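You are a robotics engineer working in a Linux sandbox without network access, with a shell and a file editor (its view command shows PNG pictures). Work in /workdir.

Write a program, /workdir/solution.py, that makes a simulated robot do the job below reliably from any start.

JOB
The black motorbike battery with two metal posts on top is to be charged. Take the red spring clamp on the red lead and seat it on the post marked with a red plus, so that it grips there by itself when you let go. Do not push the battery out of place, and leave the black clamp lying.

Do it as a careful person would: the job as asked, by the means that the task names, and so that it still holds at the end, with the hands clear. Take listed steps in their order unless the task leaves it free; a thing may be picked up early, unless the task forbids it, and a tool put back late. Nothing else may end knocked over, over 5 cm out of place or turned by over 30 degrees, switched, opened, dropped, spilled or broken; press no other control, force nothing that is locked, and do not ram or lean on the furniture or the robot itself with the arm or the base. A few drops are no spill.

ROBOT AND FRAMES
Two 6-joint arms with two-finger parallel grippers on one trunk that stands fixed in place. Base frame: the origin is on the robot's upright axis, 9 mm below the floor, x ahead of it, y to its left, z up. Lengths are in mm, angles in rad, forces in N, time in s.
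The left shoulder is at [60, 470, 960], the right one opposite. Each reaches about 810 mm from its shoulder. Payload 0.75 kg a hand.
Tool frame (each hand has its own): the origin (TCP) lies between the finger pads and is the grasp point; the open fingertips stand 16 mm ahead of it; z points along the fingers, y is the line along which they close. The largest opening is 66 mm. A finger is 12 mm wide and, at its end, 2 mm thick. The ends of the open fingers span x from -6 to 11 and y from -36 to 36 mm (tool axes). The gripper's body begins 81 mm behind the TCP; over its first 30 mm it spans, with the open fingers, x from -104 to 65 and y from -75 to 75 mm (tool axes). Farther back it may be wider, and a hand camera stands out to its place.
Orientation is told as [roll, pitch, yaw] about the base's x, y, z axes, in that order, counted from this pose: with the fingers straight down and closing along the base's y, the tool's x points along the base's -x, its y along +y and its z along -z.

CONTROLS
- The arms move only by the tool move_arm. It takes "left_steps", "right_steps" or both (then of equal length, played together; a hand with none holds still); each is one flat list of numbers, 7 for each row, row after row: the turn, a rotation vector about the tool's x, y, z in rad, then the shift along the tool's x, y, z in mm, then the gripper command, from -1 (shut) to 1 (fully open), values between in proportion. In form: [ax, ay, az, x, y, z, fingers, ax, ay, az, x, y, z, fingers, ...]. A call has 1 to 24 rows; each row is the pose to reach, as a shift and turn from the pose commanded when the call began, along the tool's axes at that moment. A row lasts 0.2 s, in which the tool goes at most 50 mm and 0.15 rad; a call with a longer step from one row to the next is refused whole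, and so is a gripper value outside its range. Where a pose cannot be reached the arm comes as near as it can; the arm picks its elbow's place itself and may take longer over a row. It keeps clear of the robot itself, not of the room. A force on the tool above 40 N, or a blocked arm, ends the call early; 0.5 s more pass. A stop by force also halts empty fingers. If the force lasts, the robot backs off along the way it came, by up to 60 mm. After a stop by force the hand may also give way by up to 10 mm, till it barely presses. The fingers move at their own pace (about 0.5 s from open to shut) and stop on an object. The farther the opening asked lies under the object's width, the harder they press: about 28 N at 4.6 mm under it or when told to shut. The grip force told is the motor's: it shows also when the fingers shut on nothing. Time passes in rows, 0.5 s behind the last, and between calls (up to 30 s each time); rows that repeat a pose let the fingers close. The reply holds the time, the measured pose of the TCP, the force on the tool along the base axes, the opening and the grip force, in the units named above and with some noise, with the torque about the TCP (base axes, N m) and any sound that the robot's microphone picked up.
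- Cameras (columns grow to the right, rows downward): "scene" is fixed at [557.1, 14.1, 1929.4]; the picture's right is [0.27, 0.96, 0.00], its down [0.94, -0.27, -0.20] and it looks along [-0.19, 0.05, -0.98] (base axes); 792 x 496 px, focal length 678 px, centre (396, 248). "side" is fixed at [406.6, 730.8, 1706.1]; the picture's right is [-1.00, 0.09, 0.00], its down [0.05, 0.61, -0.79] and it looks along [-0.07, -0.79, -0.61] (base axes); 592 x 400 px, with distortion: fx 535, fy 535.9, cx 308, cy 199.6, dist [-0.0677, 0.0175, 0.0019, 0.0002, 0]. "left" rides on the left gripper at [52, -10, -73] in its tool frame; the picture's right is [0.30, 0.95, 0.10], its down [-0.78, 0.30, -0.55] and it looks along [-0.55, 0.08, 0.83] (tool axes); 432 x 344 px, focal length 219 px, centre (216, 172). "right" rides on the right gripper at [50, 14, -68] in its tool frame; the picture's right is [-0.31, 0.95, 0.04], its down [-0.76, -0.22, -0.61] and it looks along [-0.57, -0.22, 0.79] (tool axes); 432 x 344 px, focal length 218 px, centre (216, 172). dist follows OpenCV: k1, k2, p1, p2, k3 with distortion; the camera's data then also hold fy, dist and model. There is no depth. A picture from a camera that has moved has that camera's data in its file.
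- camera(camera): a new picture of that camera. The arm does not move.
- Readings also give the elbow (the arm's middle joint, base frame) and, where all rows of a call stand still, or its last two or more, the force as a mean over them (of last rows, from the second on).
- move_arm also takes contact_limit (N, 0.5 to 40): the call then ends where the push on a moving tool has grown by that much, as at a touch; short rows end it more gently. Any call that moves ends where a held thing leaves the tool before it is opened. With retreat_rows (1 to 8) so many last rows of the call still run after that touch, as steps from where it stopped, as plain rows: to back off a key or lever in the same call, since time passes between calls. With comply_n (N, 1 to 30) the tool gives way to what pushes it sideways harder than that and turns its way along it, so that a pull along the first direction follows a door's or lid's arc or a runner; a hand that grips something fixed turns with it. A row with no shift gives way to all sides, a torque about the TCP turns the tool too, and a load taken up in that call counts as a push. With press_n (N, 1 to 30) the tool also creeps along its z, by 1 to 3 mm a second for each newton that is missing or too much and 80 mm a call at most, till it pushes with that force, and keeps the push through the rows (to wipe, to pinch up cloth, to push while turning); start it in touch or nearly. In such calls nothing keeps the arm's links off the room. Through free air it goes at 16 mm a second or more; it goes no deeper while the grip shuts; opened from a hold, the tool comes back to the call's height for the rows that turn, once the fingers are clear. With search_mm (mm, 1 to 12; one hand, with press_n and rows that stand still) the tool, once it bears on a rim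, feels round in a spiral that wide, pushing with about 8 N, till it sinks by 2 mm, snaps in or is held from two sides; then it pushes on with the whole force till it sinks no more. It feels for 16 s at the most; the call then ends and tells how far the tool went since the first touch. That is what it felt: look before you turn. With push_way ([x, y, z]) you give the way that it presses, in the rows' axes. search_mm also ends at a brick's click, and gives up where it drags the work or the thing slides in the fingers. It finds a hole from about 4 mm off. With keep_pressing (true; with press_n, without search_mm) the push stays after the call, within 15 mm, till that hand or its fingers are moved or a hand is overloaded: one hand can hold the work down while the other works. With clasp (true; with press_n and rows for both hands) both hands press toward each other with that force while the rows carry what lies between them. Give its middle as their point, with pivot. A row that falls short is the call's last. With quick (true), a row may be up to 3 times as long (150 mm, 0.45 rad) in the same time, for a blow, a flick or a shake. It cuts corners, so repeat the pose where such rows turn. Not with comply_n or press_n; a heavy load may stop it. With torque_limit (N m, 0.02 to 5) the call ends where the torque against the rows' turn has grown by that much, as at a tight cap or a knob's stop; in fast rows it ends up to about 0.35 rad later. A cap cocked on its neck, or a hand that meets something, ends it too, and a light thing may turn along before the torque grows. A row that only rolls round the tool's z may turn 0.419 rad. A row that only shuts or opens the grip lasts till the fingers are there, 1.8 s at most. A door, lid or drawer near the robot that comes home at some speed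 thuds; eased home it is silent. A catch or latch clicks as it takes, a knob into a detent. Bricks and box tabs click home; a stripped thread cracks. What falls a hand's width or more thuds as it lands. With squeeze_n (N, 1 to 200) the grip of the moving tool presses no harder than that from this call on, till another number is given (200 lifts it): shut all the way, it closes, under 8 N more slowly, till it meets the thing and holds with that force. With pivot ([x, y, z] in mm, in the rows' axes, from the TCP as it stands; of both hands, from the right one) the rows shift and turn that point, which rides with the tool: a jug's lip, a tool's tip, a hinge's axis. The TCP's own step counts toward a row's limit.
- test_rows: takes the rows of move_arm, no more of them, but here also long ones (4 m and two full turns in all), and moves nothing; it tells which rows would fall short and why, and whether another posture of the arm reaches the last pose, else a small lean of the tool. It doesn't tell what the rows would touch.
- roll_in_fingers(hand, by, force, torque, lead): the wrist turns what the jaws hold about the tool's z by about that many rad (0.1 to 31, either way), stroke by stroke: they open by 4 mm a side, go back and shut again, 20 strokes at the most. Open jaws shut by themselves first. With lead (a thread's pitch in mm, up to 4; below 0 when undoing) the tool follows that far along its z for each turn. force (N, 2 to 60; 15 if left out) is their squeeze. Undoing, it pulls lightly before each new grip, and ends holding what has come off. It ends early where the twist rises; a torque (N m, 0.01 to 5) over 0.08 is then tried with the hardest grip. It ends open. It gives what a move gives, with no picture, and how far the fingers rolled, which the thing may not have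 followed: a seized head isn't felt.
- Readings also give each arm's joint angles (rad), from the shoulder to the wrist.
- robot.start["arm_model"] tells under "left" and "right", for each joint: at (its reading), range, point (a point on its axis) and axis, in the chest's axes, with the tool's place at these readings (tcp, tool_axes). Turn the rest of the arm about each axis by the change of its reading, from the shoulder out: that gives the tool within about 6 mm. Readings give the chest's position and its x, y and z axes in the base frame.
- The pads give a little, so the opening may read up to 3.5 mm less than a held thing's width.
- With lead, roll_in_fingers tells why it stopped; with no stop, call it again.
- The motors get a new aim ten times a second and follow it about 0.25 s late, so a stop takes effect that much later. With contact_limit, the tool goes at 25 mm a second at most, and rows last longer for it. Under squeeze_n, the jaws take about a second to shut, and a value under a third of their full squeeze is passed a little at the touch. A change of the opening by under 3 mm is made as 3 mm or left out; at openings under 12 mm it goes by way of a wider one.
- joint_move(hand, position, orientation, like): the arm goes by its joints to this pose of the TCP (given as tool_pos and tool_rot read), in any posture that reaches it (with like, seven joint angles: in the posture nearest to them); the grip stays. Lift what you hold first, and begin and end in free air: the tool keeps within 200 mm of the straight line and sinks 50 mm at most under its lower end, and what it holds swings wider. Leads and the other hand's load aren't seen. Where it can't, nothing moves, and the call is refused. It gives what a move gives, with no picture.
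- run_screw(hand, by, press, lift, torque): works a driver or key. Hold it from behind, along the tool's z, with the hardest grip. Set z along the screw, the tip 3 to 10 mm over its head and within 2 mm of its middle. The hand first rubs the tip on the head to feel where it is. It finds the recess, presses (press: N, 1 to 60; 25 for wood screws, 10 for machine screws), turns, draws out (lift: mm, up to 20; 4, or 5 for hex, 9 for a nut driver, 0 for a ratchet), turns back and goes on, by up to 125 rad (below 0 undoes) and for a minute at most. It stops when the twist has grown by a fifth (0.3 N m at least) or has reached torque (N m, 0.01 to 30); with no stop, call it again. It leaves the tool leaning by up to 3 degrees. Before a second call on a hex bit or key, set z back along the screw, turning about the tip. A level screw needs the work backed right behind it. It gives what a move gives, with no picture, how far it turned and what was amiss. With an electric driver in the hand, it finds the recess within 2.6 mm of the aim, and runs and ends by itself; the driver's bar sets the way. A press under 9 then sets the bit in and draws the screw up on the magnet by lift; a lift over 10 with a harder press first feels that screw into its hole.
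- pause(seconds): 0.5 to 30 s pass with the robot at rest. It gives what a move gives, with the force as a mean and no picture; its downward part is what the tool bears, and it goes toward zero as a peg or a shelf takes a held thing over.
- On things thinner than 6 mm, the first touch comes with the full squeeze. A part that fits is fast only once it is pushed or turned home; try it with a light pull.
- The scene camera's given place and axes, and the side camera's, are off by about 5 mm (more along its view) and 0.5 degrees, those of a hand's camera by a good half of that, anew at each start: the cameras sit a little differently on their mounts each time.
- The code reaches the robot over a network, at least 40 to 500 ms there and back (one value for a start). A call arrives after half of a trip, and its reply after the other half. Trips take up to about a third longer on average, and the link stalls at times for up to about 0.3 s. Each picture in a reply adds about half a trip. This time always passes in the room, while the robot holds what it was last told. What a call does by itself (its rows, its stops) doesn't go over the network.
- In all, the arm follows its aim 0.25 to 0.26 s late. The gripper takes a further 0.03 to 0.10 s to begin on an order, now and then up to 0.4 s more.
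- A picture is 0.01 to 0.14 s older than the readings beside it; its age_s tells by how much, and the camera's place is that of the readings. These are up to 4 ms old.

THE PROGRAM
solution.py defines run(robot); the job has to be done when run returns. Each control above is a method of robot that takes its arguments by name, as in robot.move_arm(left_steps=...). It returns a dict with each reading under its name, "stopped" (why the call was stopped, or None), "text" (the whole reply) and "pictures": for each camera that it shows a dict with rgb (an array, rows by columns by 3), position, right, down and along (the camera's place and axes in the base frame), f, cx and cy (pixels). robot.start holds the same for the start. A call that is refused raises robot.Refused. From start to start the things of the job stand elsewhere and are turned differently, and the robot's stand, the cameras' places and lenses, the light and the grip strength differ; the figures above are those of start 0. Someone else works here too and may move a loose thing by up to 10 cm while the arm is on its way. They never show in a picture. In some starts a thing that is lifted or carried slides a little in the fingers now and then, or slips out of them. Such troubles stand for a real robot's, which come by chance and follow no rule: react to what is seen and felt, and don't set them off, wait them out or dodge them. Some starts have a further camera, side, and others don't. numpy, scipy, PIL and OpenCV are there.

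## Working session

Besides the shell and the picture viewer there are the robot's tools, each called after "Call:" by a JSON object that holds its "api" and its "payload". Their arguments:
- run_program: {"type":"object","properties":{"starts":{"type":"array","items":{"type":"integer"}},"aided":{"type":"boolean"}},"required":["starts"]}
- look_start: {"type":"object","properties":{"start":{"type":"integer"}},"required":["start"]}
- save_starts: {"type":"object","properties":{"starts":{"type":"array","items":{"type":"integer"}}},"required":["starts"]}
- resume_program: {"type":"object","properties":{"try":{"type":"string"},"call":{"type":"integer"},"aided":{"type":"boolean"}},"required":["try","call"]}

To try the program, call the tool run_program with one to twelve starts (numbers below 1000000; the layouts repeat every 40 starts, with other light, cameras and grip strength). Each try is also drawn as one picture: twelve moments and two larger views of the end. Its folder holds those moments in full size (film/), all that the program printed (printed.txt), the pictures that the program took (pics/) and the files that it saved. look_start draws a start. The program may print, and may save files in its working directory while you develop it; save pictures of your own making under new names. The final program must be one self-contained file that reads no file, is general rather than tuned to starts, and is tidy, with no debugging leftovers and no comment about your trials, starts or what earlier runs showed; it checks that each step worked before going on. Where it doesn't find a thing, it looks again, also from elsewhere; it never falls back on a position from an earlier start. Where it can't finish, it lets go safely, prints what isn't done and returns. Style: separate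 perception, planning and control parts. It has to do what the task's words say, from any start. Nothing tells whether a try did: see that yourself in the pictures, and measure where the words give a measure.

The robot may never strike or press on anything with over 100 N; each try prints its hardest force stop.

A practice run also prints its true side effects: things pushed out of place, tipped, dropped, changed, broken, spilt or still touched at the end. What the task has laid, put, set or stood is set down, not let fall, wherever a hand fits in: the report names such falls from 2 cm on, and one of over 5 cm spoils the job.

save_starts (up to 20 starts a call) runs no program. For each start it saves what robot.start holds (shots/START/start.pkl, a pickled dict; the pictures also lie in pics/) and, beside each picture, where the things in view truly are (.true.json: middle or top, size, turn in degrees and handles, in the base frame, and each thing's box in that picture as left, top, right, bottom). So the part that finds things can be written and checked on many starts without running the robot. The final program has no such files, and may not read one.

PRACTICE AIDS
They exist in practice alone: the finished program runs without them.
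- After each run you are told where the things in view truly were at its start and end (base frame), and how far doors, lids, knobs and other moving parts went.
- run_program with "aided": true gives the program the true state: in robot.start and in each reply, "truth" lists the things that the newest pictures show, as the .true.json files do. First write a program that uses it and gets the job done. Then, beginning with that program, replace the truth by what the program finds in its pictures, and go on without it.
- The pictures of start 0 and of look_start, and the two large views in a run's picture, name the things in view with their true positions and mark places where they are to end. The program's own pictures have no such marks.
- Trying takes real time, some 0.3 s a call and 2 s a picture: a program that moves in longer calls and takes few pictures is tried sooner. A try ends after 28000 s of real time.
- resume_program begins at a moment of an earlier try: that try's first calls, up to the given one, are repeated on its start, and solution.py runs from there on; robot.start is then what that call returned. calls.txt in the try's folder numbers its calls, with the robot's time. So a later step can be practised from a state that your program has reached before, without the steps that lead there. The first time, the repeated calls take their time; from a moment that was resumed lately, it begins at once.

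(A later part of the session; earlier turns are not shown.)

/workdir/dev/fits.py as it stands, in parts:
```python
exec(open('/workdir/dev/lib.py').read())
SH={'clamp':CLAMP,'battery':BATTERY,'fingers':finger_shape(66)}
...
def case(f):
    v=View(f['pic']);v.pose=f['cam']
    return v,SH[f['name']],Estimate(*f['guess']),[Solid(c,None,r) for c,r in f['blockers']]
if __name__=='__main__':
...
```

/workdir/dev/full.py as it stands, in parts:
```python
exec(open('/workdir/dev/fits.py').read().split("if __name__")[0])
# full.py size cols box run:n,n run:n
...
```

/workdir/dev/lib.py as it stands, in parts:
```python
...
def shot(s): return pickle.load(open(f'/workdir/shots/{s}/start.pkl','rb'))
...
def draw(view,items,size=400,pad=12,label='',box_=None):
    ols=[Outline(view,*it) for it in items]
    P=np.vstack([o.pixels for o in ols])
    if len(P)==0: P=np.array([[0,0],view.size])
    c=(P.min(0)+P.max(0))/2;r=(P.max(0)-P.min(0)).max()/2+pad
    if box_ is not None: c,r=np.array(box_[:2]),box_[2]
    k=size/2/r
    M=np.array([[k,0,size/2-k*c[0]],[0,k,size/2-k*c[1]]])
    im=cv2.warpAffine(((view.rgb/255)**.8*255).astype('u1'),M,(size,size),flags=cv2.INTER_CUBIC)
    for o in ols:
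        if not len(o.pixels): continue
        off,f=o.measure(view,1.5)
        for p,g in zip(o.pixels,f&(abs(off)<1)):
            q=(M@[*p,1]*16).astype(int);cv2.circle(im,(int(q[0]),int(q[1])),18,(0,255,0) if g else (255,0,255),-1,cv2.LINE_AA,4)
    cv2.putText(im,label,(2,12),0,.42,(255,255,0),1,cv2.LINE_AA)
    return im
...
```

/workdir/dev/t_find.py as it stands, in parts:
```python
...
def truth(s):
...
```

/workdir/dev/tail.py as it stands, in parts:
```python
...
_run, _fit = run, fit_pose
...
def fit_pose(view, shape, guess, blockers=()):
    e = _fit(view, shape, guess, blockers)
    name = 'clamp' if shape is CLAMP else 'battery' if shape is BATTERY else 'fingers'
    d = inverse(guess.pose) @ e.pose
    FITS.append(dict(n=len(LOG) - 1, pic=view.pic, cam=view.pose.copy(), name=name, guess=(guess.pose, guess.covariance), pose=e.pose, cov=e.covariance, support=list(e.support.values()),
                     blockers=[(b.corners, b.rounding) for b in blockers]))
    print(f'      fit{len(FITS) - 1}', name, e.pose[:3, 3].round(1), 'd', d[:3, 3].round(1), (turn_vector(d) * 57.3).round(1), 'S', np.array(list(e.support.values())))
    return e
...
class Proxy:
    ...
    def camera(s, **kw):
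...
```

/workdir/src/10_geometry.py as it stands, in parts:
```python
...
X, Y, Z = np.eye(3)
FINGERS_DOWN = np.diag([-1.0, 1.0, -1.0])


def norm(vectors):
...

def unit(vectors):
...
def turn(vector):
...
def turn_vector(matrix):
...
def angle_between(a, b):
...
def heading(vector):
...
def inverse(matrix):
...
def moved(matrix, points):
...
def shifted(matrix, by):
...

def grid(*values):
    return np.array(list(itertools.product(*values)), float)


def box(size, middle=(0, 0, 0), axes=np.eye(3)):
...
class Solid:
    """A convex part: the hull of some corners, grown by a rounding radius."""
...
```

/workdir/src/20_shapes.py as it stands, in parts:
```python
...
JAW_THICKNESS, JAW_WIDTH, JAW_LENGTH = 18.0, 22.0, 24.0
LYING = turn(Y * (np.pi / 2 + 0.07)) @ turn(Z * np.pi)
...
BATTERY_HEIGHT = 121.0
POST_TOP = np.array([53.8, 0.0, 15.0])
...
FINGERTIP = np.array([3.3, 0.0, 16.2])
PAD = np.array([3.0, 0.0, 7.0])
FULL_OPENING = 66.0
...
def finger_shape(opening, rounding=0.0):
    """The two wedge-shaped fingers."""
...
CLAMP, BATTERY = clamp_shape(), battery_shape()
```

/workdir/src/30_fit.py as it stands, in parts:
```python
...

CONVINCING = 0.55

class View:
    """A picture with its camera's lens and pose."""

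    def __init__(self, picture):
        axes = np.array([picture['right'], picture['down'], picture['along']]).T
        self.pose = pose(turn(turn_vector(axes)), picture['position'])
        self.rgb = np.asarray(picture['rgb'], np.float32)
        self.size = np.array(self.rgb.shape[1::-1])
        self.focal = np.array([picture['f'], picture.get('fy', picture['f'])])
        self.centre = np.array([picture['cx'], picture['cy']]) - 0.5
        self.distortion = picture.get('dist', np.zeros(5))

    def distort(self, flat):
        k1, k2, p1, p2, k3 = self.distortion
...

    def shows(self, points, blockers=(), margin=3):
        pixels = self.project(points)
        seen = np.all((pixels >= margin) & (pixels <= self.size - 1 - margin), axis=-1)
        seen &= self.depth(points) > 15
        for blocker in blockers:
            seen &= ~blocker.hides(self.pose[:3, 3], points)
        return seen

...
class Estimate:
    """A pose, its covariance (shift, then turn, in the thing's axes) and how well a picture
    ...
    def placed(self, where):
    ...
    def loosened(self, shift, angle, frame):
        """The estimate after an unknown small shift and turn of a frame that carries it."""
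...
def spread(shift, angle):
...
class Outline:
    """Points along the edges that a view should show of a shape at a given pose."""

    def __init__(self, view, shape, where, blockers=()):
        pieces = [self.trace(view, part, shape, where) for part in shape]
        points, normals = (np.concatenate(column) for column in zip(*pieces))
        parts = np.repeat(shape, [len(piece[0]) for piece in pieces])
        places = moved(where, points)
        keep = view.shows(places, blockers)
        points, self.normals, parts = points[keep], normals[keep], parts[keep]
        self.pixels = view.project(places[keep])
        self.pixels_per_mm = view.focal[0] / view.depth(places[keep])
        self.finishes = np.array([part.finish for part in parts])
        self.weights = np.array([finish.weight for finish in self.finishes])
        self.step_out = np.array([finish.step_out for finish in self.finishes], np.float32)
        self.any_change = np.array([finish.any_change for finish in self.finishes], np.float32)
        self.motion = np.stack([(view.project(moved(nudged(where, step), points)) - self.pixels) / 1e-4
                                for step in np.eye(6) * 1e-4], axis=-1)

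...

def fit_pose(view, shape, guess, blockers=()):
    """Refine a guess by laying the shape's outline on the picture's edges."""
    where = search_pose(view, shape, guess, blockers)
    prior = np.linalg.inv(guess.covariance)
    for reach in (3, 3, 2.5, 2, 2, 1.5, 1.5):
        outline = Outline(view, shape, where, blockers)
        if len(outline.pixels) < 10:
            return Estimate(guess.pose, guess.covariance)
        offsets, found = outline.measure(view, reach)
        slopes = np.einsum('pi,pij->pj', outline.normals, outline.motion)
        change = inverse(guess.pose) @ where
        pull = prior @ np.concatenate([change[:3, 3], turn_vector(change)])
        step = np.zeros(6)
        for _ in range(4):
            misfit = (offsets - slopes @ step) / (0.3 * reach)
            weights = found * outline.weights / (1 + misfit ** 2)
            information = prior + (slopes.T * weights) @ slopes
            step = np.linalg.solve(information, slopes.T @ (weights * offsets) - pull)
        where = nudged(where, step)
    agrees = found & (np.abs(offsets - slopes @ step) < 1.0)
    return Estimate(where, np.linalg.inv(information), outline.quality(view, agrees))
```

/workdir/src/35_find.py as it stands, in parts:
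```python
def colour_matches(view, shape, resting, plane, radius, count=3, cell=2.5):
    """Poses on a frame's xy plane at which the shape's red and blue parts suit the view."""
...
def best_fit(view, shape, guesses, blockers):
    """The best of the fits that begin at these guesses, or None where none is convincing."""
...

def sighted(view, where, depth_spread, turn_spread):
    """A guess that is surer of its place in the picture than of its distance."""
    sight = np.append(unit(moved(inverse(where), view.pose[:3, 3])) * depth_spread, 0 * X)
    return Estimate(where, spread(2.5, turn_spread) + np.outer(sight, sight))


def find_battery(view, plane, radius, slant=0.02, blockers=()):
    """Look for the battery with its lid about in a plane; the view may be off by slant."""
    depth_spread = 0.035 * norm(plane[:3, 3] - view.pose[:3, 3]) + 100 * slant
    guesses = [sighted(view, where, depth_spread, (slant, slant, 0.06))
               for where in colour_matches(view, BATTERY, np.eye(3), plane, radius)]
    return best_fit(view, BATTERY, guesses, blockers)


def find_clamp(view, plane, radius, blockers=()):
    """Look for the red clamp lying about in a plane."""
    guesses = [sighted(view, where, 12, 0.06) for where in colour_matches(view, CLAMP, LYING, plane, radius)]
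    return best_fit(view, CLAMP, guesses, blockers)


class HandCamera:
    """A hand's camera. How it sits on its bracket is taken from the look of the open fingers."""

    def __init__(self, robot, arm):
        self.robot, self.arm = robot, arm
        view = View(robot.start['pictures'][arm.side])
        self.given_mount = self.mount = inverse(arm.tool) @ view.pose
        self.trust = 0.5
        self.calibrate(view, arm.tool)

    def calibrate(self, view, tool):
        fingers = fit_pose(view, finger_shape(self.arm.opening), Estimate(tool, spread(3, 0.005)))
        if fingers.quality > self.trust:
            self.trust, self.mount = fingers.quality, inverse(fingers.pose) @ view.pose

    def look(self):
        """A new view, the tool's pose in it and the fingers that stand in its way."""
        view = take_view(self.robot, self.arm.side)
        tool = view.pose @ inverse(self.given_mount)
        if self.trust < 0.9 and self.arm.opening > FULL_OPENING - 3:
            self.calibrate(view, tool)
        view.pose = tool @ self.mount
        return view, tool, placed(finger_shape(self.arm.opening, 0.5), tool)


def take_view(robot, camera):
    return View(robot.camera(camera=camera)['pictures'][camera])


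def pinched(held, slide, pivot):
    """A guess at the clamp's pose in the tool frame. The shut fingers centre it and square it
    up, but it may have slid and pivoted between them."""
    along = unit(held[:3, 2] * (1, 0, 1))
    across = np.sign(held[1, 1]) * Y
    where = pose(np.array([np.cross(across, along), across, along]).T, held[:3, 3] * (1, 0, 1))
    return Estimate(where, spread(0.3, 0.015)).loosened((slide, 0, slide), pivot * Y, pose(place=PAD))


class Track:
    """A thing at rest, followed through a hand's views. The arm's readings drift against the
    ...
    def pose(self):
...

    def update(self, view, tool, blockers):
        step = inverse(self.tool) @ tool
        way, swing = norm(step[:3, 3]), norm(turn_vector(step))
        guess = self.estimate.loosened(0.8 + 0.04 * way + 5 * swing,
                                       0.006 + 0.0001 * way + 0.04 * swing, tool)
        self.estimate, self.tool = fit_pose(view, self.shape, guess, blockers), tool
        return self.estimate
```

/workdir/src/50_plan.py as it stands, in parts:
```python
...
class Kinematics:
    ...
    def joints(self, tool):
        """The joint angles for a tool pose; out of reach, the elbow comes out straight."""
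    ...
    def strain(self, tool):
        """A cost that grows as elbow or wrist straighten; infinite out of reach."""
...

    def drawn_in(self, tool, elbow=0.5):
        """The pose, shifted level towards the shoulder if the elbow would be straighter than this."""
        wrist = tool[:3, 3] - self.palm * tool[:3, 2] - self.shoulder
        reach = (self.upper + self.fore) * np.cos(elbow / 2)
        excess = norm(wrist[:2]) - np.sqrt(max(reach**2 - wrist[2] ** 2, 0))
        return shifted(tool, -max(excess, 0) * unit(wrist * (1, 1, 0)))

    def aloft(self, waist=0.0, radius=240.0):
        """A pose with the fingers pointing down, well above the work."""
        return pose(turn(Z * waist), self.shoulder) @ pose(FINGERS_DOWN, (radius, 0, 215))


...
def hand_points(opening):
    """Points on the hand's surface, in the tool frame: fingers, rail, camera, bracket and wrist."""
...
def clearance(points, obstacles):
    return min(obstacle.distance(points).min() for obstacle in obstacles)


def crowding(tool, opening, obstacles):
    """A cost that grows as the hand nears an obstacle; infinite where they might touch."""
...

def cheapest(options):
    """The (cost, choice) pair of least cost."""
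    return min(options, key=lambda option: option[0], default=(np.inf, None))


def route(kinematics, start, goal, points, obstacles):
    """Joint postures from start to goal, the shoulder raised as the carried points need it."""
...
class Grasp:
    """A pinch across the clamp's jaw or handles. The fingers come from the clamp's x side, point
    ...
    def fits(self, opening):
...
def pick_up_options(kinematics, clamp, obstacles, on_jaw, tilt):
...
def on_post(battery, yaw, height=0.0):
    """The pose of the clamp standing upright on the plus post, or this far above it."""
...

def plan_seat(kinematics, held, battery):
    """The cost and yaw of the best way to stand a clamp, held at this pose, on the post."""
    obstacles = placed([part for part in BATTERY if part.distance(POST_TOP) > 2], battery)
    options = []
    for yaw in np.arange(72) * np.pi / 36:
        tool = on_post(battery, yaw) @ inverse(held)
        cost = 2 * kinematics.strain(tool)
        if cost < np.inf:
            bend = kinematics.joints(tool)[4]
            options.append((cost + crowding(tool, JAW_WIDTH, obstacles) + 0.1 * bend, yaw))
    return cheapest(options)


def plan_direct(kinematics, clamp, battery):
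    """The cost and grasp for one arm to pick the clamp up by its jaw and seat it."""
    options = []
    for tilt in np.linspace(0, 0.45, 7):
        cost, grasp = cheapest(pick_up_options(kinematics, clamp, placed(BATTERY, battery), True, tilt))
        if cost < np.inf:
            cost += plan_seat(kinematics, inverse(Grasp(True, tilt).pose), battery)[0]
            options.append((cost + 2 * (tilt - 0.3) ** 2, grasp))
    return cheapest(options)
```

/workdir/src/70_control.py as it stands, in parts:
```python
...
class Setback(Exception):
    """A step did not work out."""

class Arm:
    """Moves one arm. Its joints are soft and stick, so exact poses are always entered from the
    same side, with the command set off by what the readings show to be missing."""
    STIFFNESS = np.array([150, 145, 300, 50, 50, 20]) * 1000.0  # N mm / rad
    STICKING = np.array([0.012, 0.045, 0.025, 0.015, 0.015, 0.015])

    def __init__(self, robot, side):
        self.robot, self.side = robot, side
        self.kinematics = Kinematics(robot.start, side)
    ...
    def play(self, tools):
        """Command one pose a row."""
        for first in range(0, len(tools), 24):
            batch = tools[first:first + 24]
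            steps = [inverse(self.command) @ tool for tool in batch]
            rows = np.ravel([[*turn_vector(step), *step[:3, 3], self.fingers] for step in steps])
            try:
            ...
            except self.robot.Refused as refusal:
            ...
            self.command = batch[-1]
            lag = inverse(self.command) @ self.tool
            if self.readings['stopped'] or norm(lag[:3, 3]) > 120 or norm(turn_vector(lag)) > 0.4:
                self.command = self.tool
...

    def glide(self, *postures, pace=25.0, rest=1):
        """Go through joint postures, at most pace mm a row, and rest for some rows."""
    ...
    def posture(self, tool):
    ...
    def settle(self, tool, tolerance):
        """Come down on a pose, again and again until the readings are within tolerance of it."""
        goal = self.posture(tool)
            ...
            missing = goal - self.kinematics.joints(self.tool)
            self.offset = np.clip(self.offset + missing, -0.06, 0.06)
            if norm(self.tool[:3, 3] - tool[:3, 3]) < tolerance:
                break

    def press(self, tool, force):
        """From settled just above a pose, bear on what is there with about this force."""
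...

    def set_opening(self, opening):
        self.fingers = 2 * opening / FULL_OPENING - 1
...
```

```bash
cd /workdir && python - <<'E'
s=open('src/30_fit.py').read()
s=s.replace("CONVINCING = 0.55","CONVINCING = 0.62")
open('src/30_fit.py','w').write(s)

s=open('src/10_geometry.py').read()
s=s.replace('''def grid(''','''def apart(one, other):
    """The distance and the angle between two poses."""
    step = inverse(one) @ other
    return np.array([norm(step[:3, 3]), norm(turn_vector(step))])


def levelled(matrix, resting=np.eye(3)):
    """The pose at the same place and heading that rests as given on a level surface."""
    return pose(turn(Z * heading(matrix[:3, :3] @ resting[0])) @ resting, matrix[:3, 3])


def grid(''').replace('''FINGERS_DOWN = np.diag([-1.0, 1.0, -1.0])
''','''FINGERS_DOWN = np.diag([-1.0, 1.0, -1.0])
HALF_TURN = np.diag([-1.0, -1.0, 1.0, 1.0])
''')
open('src/10_geometry.py','w').write(s)

s=open('src/35_find.py').read()
a=s.index("    def update(self, view")
s=s[:a]+'''    def update(self, view, tool, blockers):
        """Take in a new view; tells whether it showed the thing."""
        way, swing = apart(self.tool, tool)
        guess = self.estimate.loosened(0.8 + 0.06 * way + 5 * swing,
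                                       0.008 + 0.0001 * way + 0.05 * swing, tool)
        fit = best_fit(view, self.shape, [guess], blockers)
        self.estimate, self.tool = fit or guess, tool
        return fit is not None


'''
s=s.replace('''def find_battery(view, plane, radius, slant=0.02, blockers=()):
    """Look for the battery with its lid about in a plane; the view may be off by slant."""
    depth_spread = 0.035 * norm(plane[:3, 3] - view.pose[:3, 3]) + 100 * slant
    guesses = [sighted(view, where, depth_spread, (slant, slant, 0.06))
               for where in colour_matches(view, BATTERY, np.eye(3), plane, radius)]
    return best_fit(view, BATTERY, guesses, blockers)


def find_clamp(view, plane, radius, blockers=()):
    """Look for the red clamp lying about in a plane."""
    guesses = [sighted(view, where, 12, 0.06) for where in colour_matches(view, CLAMP, LYING, plane, radius)]
    return best_fit(view, CLAMP, guesses, blockers)
''','''def find(view, shape, resting, expected, radius):
    """Look for a thing at its expected pose and, resting on the same plane, within a radius."""
    guesses = [Estimate(expected, spread(8, 0.04)).loosened(0, view.slant, view.pose)]
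    for where in colour_matches(view, shape, resting, expected @ pose(resting.T), radius):
        sight = np.append(moved(inverse(where), view.pose[:3, 3]), 0 * X) * (0.01 + 1.3 * view.slant)
        tilt = view.slant + (0.04 if shape is CLAMP else 0)
        guesses.append(Estimate(where, spread(2.5, (tilt, tilt, 0.06)) + np.outer(sight, sight)))
    return best_fit(view, shape, guesses)
''')
a=s.index("def sighted");b=s.index("def find(")
s=s[:a]+s[b:]
s=s.replace(", blockers)",")").replace("view, tool)","view)").replace("apart(self.tool, tool)","apart(self.tool, view.tool)").replace("0.05 * swing, tool)","0.05 * swing, view.tool)").replace("fit or guess, tool","fit or guess, view.tool")
a=s.index("class HandCamera");b=s.index("def take_view")
s=s[:a]+'''class HandCamera:
    """A hand's camera. How it sits on its bracket is taken from the look of the open fingers."""

    def __init__(self, robot, arm):
        self.robot, self.arm = robot, arm
        view = View(robot.start['pictures'][arm.side])
        self.given_mount = self.mount = inverse(arm.tool) @ view.pose
        self.trust = 0.5
        self.calibrate(view, arm.tool)

    def calibrate(self, view, tool):
        fingers = fit_pose(view, finger_shape(self.arm.opening), Estimate(tool, spread(3, 0.005)))
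        if fingers.quality > self.trust:
            self.trust, self.mount = fingers.quality, inverse(fingers.pose) @ view.pose
        self.upper_edge = self.mount[:3, :3] @ unit(Z - Y * view.centre[1] / view.focal[1])

    def look(self):
        view = take_view(self.robot, self.arm.side)
        view.tool = view.pose @ inverse(self.given_mount)
        if self.trust < 0.9 and self.arm.opening > FULL_OPENING - 3:
            self.calibrate(view, view.tool)
        view.pose, view.slant = view.tool @ self.mount, 0.06
        view.blockers = placed(finger_shape(self.arm.opening, 0.5), view.tool)
        return view


'''+s[b:]
s=s.replace("def pinched(held, slide, pivot):","def pinched(held, slide, play):").replace("Estimate(where, spread(0.3, 0.015)).loosened((slide, 0, slide), pivot * Y, pose(place=PAD))","Estimate(where, spread(20 * play, play)).loosened((slide, 0, slide), slide / 30 * Y, pose(place=PAD))")
open('src/35_find.py','w').write(s)

s=open('src/30_fit.py').read()
s=s.replace('''    """A picture with its camera's lens and pose."""''','''    """A picture with its camera's lens and pose, the angle by which that pose may be off, the
    parts known to stand in the way and, for a hand's camera, the tool's pose."""''')
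s=s.replace("""np.zeros(5))
""","""np.zeros(5))
        self.slant, self.blockers, self.tool = 0.02, [], None
""").replace("blockers=(), margin=3","margin=3").replace("for blocker in blockers","for blocker in self.blockers").replace(", blockers=())",")").replace(", blockers)",")")
open('src/30_fit.py','w').write(s)

s=open('src/50_plan.py').read()
s=s.replace("def drawn_in(self, tool, elbow=0.5)","def drawn_in(self, tool, elbow=0.65)")
s=s.replace('''    def aloft(self, waist=0.0, radius=240.0):
        """A pose with the fingers pointing down, well above the work."""
        return pose(turn(Z * waist), self.shoulder) @ pose(FINGERS_DOWN, (radius, 0, 215))''','''    def aloft(self, waist=0.0):
        """A pose well above the work, from which the hand's camera looks over the bench."""
        hand = pose(turn(-0.4 * Y) @ FINGERS_DOWN, (260, 0, 250))
        return pose(turn(Z * waist), self.shoulder) @ hand''')
a=s.index("def plan_seat")
s=s[:a]+'''def plan_seat(kinematics, held, battery):
    """The cost and yaw of the best way to stand a clamp, held at this pose, on the post. The
    fingers must not point upward, and the hand keeps off the far side, where the lead runs."""
    obstacles = placed([part for part in BATTERY if part.distance(POST_TOP) > 2], battery)
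    options = []
    for yaw in np.arange(72) * np.pi / 36:
        tool = on_post(battery, yaw) @ inverse(held)
        ahead, _, upward = tool[:3, 2]
        cost = 2 * kinematics.strain(tool) + 0.1 * kinematics.joints(tool)[4] + 2 * max(0, 0.4 - ahead) ** 2
        if cost < np.inf and upward < 0.12:
            options.append((cost + crowding(tool, JAW_WIDTH, obstacles), yaw))
    return cheapest(options)


def plan_view(kinematics, camera, held, battery, yaw, pitch):
    """A pose, with the fingers pitched down by about this much, that shows the lid past the clamp."""
    eye = camera.mount[:3, 3]
    sight = unit(camera.upper_edge + unit(held[:3, 3] - eye))
    options = []
    for nod, swing, distance in grid(np.linspace(0.3, 1.0, 8), (-0.3, 0, 0.3), (150, 185, 230)):
        axes = (on_post(battery, yaw + swing) @ Grasp(True, nod).pose)[:3, :3]
        tool = pose(axes, moved(battery, POST_TOP * 0.6) - axes @ (eye + distance * sight))
        cost = 4 * (nod - pitch) ** 2 + 3 * swing**2 + abs(distance - 185) / 200
        options.append((cost + kinematics.strain(tool), tool))
    return cheapest(options)[1]


def hover_height(camera, held):
    """How low over the post the clamp can be while the camera still looks down on the lid."""
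    in_clamp = inverse(held)
    eye_above_lid = 12 + 45 * max(0, -in_clamp[2, 2])
    return max(10, eye_above_lid - POST_TOP[2] - (in_clamp @ camera.mount)[2, 3])


TAKE_OVER = Grasp(True, 0.35)


def plan_handover(giver, taker, held, clamp, battery):
    """The cost and pose of the clamp upright in the air between the hands, facing the taker."""
    middle = np.array([clamp[0, 3], (giver.shoulder + taker.shoulder)[1] / 2, battery[2, 3] + 100])
    facing, obstacles = heading(taker.shoulder - giver.shoulder), placed(BATTERY, battery)
    options = []
    for x, y, z, swing in grid((0, 40, 80), (-60, 0, 60), (0, 40), (-0.3, 0, 0.3)):
        where = pose(turn(Z * (facing + swing)), middle + (x, y, z))
        giving = where @ HALF_TURN @ inverse(held)
        cost = giver.strain(giving) + taker.strain(where @ TAKE_OVER.pose)
        if cost < np.inf:
            cost += (80 - x + z) / 200 + swing**2 + crowding(shifted(giving, -20 * Z), FULL_OPENING, obstacles)
            options.append((cost, where))
    return cheapest(options)


def plan_pick_up(arms, clamp, battery):
    """The arm and grasp to begin with: by the jaw to seat the clamp directly, else by the handles
    to hand it over, else in any way that lets it be laid somewhere better."""
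    obstacles, options = placed(BATTERY, battery), []
    for arm, other in (arms, arms[::-1]):
        own, others = arm.kinematics, other.kinematics
        for on_jaw, tilt in itertools.product((True, False), np.linspace(-0.3, 0.45, 11)):
            cost, grasp = cheapest(pick_up_options(own, clamp, obstacles, on_jaw, tilt))
            if cost >= cheapest(options)[0]:
                continue
            held = inverse(Grasp(on_jaw, tilt).pose)
            if on_jaw:
                onward = plan_seat(own, held, battery)[0] + 4 * (tilt - 0.35) ** 2
            elif cost + 2 < cheapest(options)[0] and tilt < 0.1:
                onward = (2 + tilt**2 + plan_handover(own, others, held, clamp, battery)[0]
                          + plan_seat(others, inverse(TAKE_OVER.pose), battery)[0])
            else:
                continue
            options.append((cost + min(onward, 8 + tilt**2), (arm, grasp)))
    return cheapest(options)


def plan_put_down(kinematics, held, clamp, battery):
    """The tool's pose for laying the clamp near where it lay or, failing that, on the lid."""
    spots = [(norm(np.array([x, y])) / 150 + abs(swing), pose(turn(Z * swing) @ clamp[:3, :3], clamp[:3, 3] + (x, y, 0)))
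             for x, y, swing in grid((0, 30), (-50, -25, 0, 25, 50), (-0.6, 0, 0.6))]
    spots += [(5, battery @ pose(turn(Z * yaw)) @ pose(LYING, (-42, 0, JAW_THICKNESS / 2)))
              for yaw in np.outer((1, -1), (0.8, 1.2, 1.6, 2.0, 2.4)).flat]
    options = []
    for (cost, spot), lean in itertools.product(spots, (-0.4, -0.2, 0, 0.2, 0.4)):
        tool = spot @ pose(turn(Z * lean), 15 * abs(lean) * X) @ inverse(held)
        cost += kinematics.strain(tool) + 10 * lean**2
        if cost < cheapest(options)[0]:
            options.append((cost + crowding(tool, 50.0, standing_above(spot, battery)), tool))
    return cheapest(options)


'''
s=s.replace('''def cheapest(options):
    """The (cost, choice) pair of least cost."""
    return min(options, key=lambda option: option[0], default=(np.inf, None))''','''def standing_above(clamp, battery):
    """The battery's parts that reach higher than a lying clamp's middle."""
    return [part for part in placed(BATTERY, battery) if part.corners[:, 2].max() > clamp[2, 3]]


def cheapest(options):
    """The (cost, choice) pair of least cost; the choice is None where all costs are infinite."""
    return min([(np.inf, None), *options], key=lambda option: option[0])''')
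s=s.replace("obstacles, options = placed(BATTERY, battery), []\n    for arm","obstacles, options = standing_above(clamp, battery), []\n    for arm")
s=s.replace("    return min(obstacle.distance(points).min() for obstacle in obstacles)","    return min((obstacle.distance(points).min() for obstacle in obstacles), default=np.inf)")
open('src/50_plan.py','w').write(s)

s=open('src/70_control.py').read()
s=s.replace("""        for _ in range(4):
            aim = goal""","""        for gain in (1.0, 0.7, 0.5, 0.5):
            aim = goal""").replace("self.offset + missing","self.offset + gain * missing").replace("if norm(self.tool[:3, 3] - tool[:3, 3]) < tolerance","if norm((self.tool - tool)[:3, 3] * (1, 1, 0.5)) < tolerance")
s=s.replace("""            lag = inverse(self.command) @ self.tool
            if self.readings['stopped'] or norm(lag[:3, 3]) > 120 or norm(turn_vector(lag)) > 0.4:""","""            if self.readings['stopped'] or np.any(apart(self.command, self.tool) > (120, 0.4)):""")
s=s.replace('''    def set_opening(''','''    def touch_down(self, tool):
        """Come down around a pose in small steps, until something bears the hand."""
        self.settle(shifted(tool, 24 * Z), 5)
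        start = self.tool
        for depth in range(4, 50, 4):
            self.press(shifted(start, -depth * Z), 0 * Z)
            if (start - self.tool)[2, 3] < depth - 7:
                break

    def set_opening(''')
open('src/70_control.py','w').write(s)
E
cat > src/90_job.py <<'E'
# ==================================================================================================
# The job
# ==================================================================================================


@dataclass
class Hold:
    """The clamp in a hand, with its pose in that hand's tool frame."""
    arm: Arm
    grasp: Grasp
    pose: np.ndarray

    @property
    def lost(self):
        return self.arm.opening < 5

    def look(self, slide=1.5):
        """See how the clamp sits now, given that it may have slid by about so many mm."""
        if self.lost:
            raise Setback('the clamp slipped out of the fingers')
        view = self.arm.camera.look()
        play = 0.015 if self.grasp.on_jaw else 0.1
        for scale in (1, 4):
            clamp = best_fit(view, CLAMP, [pinched(self.pose, scale * slide, play).placed(view.tool)])
            if clamp:
                self.pose = inverse(view.tool) @ clamp.pose
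                break
        print('held tip', moved(inverse(self.pose), FINGERTIP), turn_vector(inverse(self.pose) @ inverse(Grasp(True, 0).pose)))
        view.blockers += placed(CLAMP, view.tool @ self.pose)
        return view


class Job:
    ATTEMPTS = 8
    AIM_OFFSETS = [0 * X, 2.5 * X, -2.5 * X, 2.5 * Y, -2.5 * Y]
    HARDEST_PUSH = 35.0

    def __init__(self, robot):
        self.robot = robot
        self.arms = [Arm(robot, side) for side in ('left', 'right')]
        self.battery = self.clamp = self.first_place = self.hold = self.seated = None

    # ---- Getting about ----

    def obstacles(self, arm):
        found = [Solid(moved(other.tool, hand_points(FULL_OPENING)))
                 for other in self.arms if other is not arm]
        if self.battery is not None:
            bench = box((4000, 4000, 1000), self.battery[:3, 3] - Z * (BATTERY_HEIGHT + 500))
            found += [Solid(bench), *placed(BATTERY, self.battery)]
        if self.seated is not None:
            found += placed(CLAMP, self.seated)
        return found

    def travel(self, arm, tool):
        points = hand_points(FULL_OPENING)
        if self.hold and self.hold.arm is arm:
            points = np.vstack([points, *[moved(self.hold.pose, part.corners) for part in CLAMP]])
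        start = arm.kinematics.joints(arm.command)
        arm.glide(*route(arm.kinematics, start, arm.posture(tool), points, self.obstacles(arm)))

    def park(self, arm, waist=0.0):
        if apart(arm.tool, arm.kinematics.aloft(waist))[0] > 80:
            self.travel(arm, arm.kinematics.aloft(waist))

    # ---- Looking ----

    def fixed_views(self):
        return (take_view(self.robot, camera) for camera in ('scene', 'side')
                if camera in self.robot.start['pictures'])

    def all_views(self):
        """The fixed cameras' views and the free hands', with the arms in one place after another."""
        free = [arm for arm in self.arms if not (self.hold and self.hold.arm is arm)]
        for inward in (0, 0.8, -0.6):
            for arm in free:
                self.park(arm, -inward if arm.side == 'left' else inward)
            yield from self.fixed_views()
            yield from (arm.camera.look() for arm in free)

    def locate_battery(self, views):
        ahead = pose(place=np.add(self.robot.start['chest position'], (450, 0, 40)))
        expected, radius = (ahead, 850) if self.battery is None else (self.battery, 300)
        for view in views:
            if found := find(view, BATTERY, np.eye(3), expected, radius):
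                self.battery = levelled(found.pose)
                return True
        return False

    def locate_clamp(self, views):
        for view in views:
            for level, radius in ((-BATTERY_HEIGHT, 600), (0, 150)):
                expected = self.battery @ pose(LYING, Z * (level + JAW_THICKNESS / 2))
                if found := find(view, CLAMP, LYING, expected, radius):
                    self.clamp = levelled(found.pose, LYING)
                    return True
        return False

    def survey(self):
        if not self.locate_battery(self.all_views()):
            raise Setback('the battery is not to be seen')
        if not self.locate_clamp(self.all_views()):
            raise Setback('the red clamp is not to be seen')
        if self.first_place is None:
            self.first_place = self.clamp

    # ---- Taking hold and letting go ----

    def approach(self, arm, grasp, clamp):
        """Bring the open hand before the clamp's expected pose and find the clamp from there."""
        self.travel(arm, arm.kinematics.drawn_in(clamp @ shifted(grasp.pose, 150 * X)))
        view = arm.camera.look()
        found = find(view, CLAMP, LYING, clamp, 180)
        if not found:
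            raise Setback('the clamp is not where it was')
        return Track(CLAMP, found, view.tool)

    def take_hold(self, arm, grasp, track):
        arm.set_opening(grasp.opening)
        for short, tolerance in ((70, 20), (25, 2.5), (0, 3), (0, 2), (0, 2)):
            target = track.pose @ shifted(grasp.pose, short * X)
            arm.settle(arm.kinematics.drawn_in(target) if short > 50 else target, tolerance)
            if not track.update(arm.camera.look()):
                raise Setback('lost sight of the clamp')
            miss = moved(inverse(track.pose) @ track.tool, FINGERTIP) - moved(grasp.pose, FINGERTIP)
            print('miss', miss)
            if np.all(np.abs(miss) < (2.0, 4, 1.5)):
                break
        self.hold = Hold(arm, grasp, inverse(track.tool) @ track.pose)
        arm.set_opening(0)
        if not grasp.fits(arm.opening):
            self.hold = None
            raise Setback('the fingers did not close on the clamp as meant')

    @staticmethod
    def let_go(arm, opening=FULL_OPENING):
        arm.set_opening(opening)
        back = shifted(arm.tool, -70 * arm.tool[:3, 2] + 20 * Z)
        arm.glide(arm.kinematics.joints(arm.kinematics.drawn_in(back, 0.3)), pace=10)

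    # ---- Steps ----

    def pick_up(self):
        self.survey()
        for _ in range(3):
            cost, plan = plan_pick_up(self.arms, self.clamp, self.battery)
            if plan is None:
                raise Setback('neither hand can reach the clamp')
            arm, grasp = plan
            print('PLAN', arm.side, cost, grasp)
            self.park(self.other(arm))
            track, battery = self.approach(arm, grasp, self.clamp), self.battery
            self.locate_battery(self.fixed_views())
            if np.any(apart(self.clamp, track.pose) > (45, 0.3)):
                self.clamp = levelled(track.pose, LYING)
            elif np.all(apart(self.battery, battery) < (15, 0.15)):
                self.take_hold(arm, grasp, track)
                self.hold.look(2.5)
                self.travel(arm, arm.kinematics.drawn_in(shifted(arm.tool, 170 * Z)))
                return
        raise Setback('the things keep changing place')

    def other(self, arm):
        return self.arms[arm is self.arms[0]]

    def hand_over(self):
        given, taker = self.hold, self.other(self.hold.arm)
        given.look(4)
        cost, where = plan_handover(given.arm.kinematics, taker.kinematics, given.pose, self.first_place, self.battery)
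        if where is None or plan_seat(taker.kinematics, inverse(TAKE_OVER.pose), self.battery)[1] is None:
            raise Unfit('the clamp cannot be handed over')
        self.travel(given.arm, where @ HALF_TURN @ inverse(given.pose))
        where = given.look(4).tool @ given.pose @ HALF_TURN
        try:
            self.take_hold(taker, TAKE_OVER, self.approach(taker, TAKE_OVER, where))
        except Setback:
            self.hold = given
            raise
        self.let_go(given.arm)
        self.park(given.arm)

    def find_post(self, yaw):
        """Bring the lid into the holding hand's view and start following it."""
        arm = self.hold.arm
        for pitch in (0.8, 0.6, 1.0):
            self.travel(arm, plan_view(arm.kinematics, arm.camera, self.hold.pose, self.battery, yaw, pitch))
            view = self.hold.look(2.5)
            if found := find(view, BATTERY, np.eye(3), self.battery, 180):
                if np.any(apart(found.pose, self.battery) > (50, 0.3)):
                    self.battery = levelled(found.pose)
                    break
                return Track(BATTERY, found, view.tool)
        raise Setback('the battery is not where it was')

    def line_up(self, track, yaw, shares):
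        """Close in on a hover over the post by these shares of the way, and return the pose, as
        the readings have it, at which the jaw will stand on the post."""
        hold, arm, unseen = self.hold, self.hold.arm, 0
        for share in (*shares, 1, 1, 1):
            hover = on_post(track.pose, yaw, hover_height(arm.camera, hold.pose)) @ inverse(hold.pose)
            here = arm.kinematics.joints(arm.tool)
            arm.settle(arm.kinematics.tool(here + share * (arm.posture(hover) - here)), 4 + 30 * (1 - share))
            unseen = 0 if track.update(hold.look()) else unseen + 1
            if unseen > 1:
                raise Setback('lost sight of the post')
            miss = inverse(on_post(track.pose, yaw)) @ track.tool @ hold.pose
            print('seat miss', miss[:3, 3], turn_vector(miss))
            if share == 1 and norm(miss[:2, 3]) < 4 and angle_between(miss[:3, 2], Z) < 0.06:
                break
        return shifted(track.tool, -on_post(self.battery, yaw)[:3, :3] @ miss[:3, 3])

    def push_on(self, contact):
        """Push down harder and harder; tells whether the clamp snapped on."""
        arm, force = self.hold.arm, 0.0
        arm.heard = ''
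        arm.settle(shifted(contact, 5 * Z), 1.0)
        print('AT', (arm.tool - contact)[:3, 3])
        while 'snap' not in arm.heard and max(force, norm(arm.force)) < self.HARDEST_PUSH - 1:
            force += np.clip(0.7 * (self.HARDEST_PUSH - norm(arm.force)), 1, 6)
            arm.press(contact, -force * Z)
        print('RESULT', force, arm.force, arm.heard, (arm.tool - contact)[:3, 3])
        arm.camera.look()
        arm.press(contact, 0 * Z)
        return 'snap' in arm.heard

    def seat(self):
        hold = self.hold
        hold.look(2.5)
        cost, yaw = plan_seat(hold.arm.kinematics, hold.pose, self.battery)
        print('seat cost', cost, yaw)
        if yaw is None:
            raise Unfit('the post cannot be reached with this hold')
        track, shares = self.find_post(yaw), (0.5, 0.75)
        for offset in self.AIM_OFFSETS:
            contact, shares = self.line_up(track, yaw, shares), ()
            if self.push_on(shifted(contact, on_post(self.battery, yaw)[:3, :3] @ offset)):
                self.seated = on_post(self.battery, yaw)
                return
        raise Unfit('the clamp did not snap on')

    def release(self):
        """Let go, and see that the clamp stays where it is."""
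        hold, self.hold = self.hold, None
        track = Track(CLAMP, Estimate(hold.look().tool @ hold.pose, spread(2, 0.08)), hold.arm.tool)
        self.let_go(hold.arm)
        seen = track.update(hold.arm.camera.look())
        self.park(hold.arm)
        if not seen:
            raise Setback('the clamp did not stay on the post')

    def put_down(self):
        hold, arm = self.hold, self.hold.arm
        hold.look(2.5)
        cost, tool = plan_put_down(arm.kinematics, hold.pose, self.first_place, self.battery)
        if tool is None:
            raise Setback('there is no place to lay the clamp')
        self.travel(arm, arm.kinematics.drawn_in(shifted(tool, 120 * Z)))
        arm.touch_down(tool)
        self.hold = None
        self.let_go(arm, hold.grasp.opening)

    def recover(self, setback):
        """Get back to where a new attempt can begin: a sound hold, or none, and the other fingers open."""
        if self.hold and self.hold.lost:
            self.hold = None
        for arm in self.arms:
            if arm.fingers < 1 and not (self.hold and self.hold.arm is arm):
                self.let_go(arm, max(arm.opening, 42))
                arm.set_opening(FULL_OPENING)
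        if self.hold and isinstance(setback, Unfit):
            self.put_down()

    def attempt(self):
        if not self.hold:
            self.pick_up()
        self.locate_battery(self.fixed_views())
        if not self.hold.grasp.on_jaw:
            self.hand_over()
        self.seat()
        self.release()

    def run(self):
        setback = None
        for _ in range(self.ATTEMPTS):
            try:
                self.recover(setback)
                self.attempt()
                print('The red clamp grips the plus post.')
                return
            except Setback as latest:
                setback = latest
                print(f'Setback: {setback}.')
        try:
            self.recover(Unfit())
        except Setback as latest:
            print(f'Setback: {latest}.')
        print('Not done: the red clamp is not seated on the plus post.')


def run(robot):
    Job(robot).run()
E
python - <<'E'
s=open('/workdir/src/70_control.py').read()
s=s.replace('''class Arm:''','''class Unfit(Setback):
    """The job cannot be done with the present hold on the clamp."""


class Arm:''')
open('/workdir/src/70_control.py','w').write(s)
s=open('/workdir/dev/tail.py').read()
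s=s.replace("def fit_pose(view, shape, guess, blockers=()):\n    e = _fit(view, shape, guess, blockers)","def fit_pose(view, shape, guess):\n    e = _fit(view, shape, guess); blockers = view.blockers")
s=s.replace("support=list(e.support.values())","support=[e.quality], slant=view.slant").replace("'S', np.array(list(e.support.values())))","'Q', round(float(e.quality), 2))")
open('/workdir/dev/tail.py','w').write(s)
s=open('/workdir/dev/fits.py').read()
s=s.replace("""    return v,SH[f['name']],Estimate(*f['guess']),[Solid(c,None,r) for c,r in f['blockers']]""","""    v.blockers=[Solid(c,None,r) for c,r in f['blockers']];v.slant=f.get('slant',.06)
    return v,SH[f['name']],Estimate(*f['guess']),v.blockers""")
open('/workdir/dev/fits.py','w').write(s)
s=open('/workdir/dev/lib.py').read()
s=s.replace("    ols=[Outline(view,*it) for it in items]\n    P=np","    ols=[]\n    for sh,w,*b in items:\n        view.blockers=list(b[0]) if b else [];ols.append(Outline(view,sh,w))\n    P=np")
open('/workdir/dev/lib.py','w').write(s)
E
./build.sh tail; cd dev; cat > t_plan3.py <<'E'
__name__='x';exec(open('t_find.py').read())
class R: pass
for s in range(20):
    r=R();r.start=shot(s);B,C=truth(s);t=time.time();J=Job(r)
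    c,(a,g)=plan_pick_up(J.arms,C,B);t=time.time()-t;H=inverse(Grasp(g.on_jaw,g.tilt).pose);x=''
    pd=plan_put_down(a.kinematics,H,C,B)[0]
    if not g.on_jaw: c2,w=plan_handover(a.kinematics,J.other(a).kinematics,H,C,B);x=f'{c2:.2f} {w[:3,3]}';a=J.other(a);H=inverse(TAKE_OVER.pose)
    c3,yaw=plan_seat(a.kinematics,H,B);T=plan_view(a.kinematics,a.camera,H,B,yaw,.8);S=on_post(B,yaw)@inverse(H)
    print(s,a.side,f'{c:.2f} {g.on_jaw} t{g.tilt:.2f} l{g.lean:.1f} seat {c3:.2f} h{heading(S[:3,2])*57.3:.0f}',a.kinematics.joints(S)[[2,4]],'view',a.kinematics.joints(T)[[2,4]],round(-np.arcsin(T[2,2]),1),'hover',round(hover_height(a.camera,H)),f'put {pd:.1f}',x,round(t,1),[round(float(a.camera.trust),2) for a in J.arms])
E
python t_plan3.py
```

```text
0 left 0.75 True t0.15 l-0.1 seat 0.36 h-25 [0.8  0.59] view [0.87 0.8 ] 0.5 hover 35 put 0.2  0.3 [0.85, 0.86]
1 right 0.16 True t0.30 l0.0 seat 0.15 h-2 [2.06 0.64] view [1.8  0.82] 0.8 hover 29 put 0.0  0.4 [0.89, 0.82]
2 left 0.16 True t0.30 l0.0 seat 0.15 h-24 [1.44 0.66] view [1.03 1.03] 0.8 hover 22 put 0.0  0.3 [0.9, 0.91]
3 left 0.16 True t0.30 l0.0 seat 0.15 h-31 [1.17 0.59] view [0.97 0.88] 0.7 hover 21 put 0.0  0.3 [0.81, 0.96]
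4 left 0.31 True t0.23 l-0.1 seat 0.10 h-34 [1.39 0.59] view [1.04 0.96] 0.8 hover 26 put 0.2  0.3 [0.8, 0.98]
5 left 0.38 True t0.30 l0.0 seat 0.34 h-83 [1.07 0.92] view [0.87 1.24] 0.8 hover 23 put 0.0  0.3 [0.84, 0.94]
6 left 1.76 True t0.30 l-0.4 seat 0.15 h-25 [1.76 0.59] view [1.36 0.91] 0.8 hover 23 put 0.3  0.4 [0.84, 0.84]
7 left 0.29 True t0.23 l0.0 seat 0.22 h-77 [1.29 0.54] view [0.93 1.02] 0.8 hover 27 put 0.0  0.3 [0.9, 0.8]
8 left 0.65 True t0.08 l0.0 seat 0.32 h-79 [1.77 0.96] view [1.3  1.01] 0.8 hover 36 put 0.0  0.3 [0.92, 0.97]
9 left 0.16 True t0.30 l0.0 seat 0.15 h-66 [1.29 0.67] view [1.03 1.02] 0.8 hover 22 put 0.0  0.3 [0.8, 0.94]
10 left 2.86 True t0.08 l-0.2 seat 1.87 h-27 [0.73 0.63] view [0.79 0.9 ] 0.6 hover 29 put 0.5  0.3 [0.83, 0.91]
11 left 1.10 True t0.15 l-0.1 seat 0.71 h-40 [0.75 0.48] view [0.75 0.79] 0.6 hover 31 put 0.3  0.3 [0.93, 0.92]
12 left 0.16 True t0.30 l0.0 seat 0.15 h-32 [1.12 0.58] view [0.81 0.98] 0.7 hover 20 put 0.0  0.3 [0.94, 0.85]
13 left 0.61 True t0.08 l-0.1 seat 0.21 h-22 [1.3  0.94] view [0.94 1.09] 0.7 hover 32 put 0.2  0.4 [0.88, 0.85]
14 left 0.16 True t0.30 l0.0 seat 0.15 h-37 [1.47 0.57] view [1.13 0.94] 0.8 hover 23 put 0.0  0.3 [0.86, 0.91]
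15 left 0.29 True t0.37 l0.0 seat 0.29 h-77 [1.02 0.75] view [0.88 1.11] 0.8 hover 19 put 0.0  0.3 [0.87, 0.87]
16 left 0.16 True t0.30 l0.0 seat 0.15 h-18 [1.65 0.62] view [1.32 0.96] 0.8 hover 21 put 0.0  0.3 [0.84, 0.83]
17 left 1.65 True t0.30 l-0.3 seat 0.24 h-74 [1.39 0.54] view [1.19 0.89] 0.8 hover 25 put 0.3  0.3 [0.85, 0.81]
18 right 2.90 False t-0.30 l-0.1 seat 0.18 h64 [1.38 0.61] view [1.1  0.98] 0.8 hover 21 put 0.2 0.33 [ 495.11  -60.   1110.  ] 0.4 [0.79, 0.87]
19 right 1.29 True t0.23 l0.3 seat 0.10 h7 [1.68 0.61] view [1.4  0.87] 0.8 hover 27 put 1.2  0.3 [0.94, 0.76]
```

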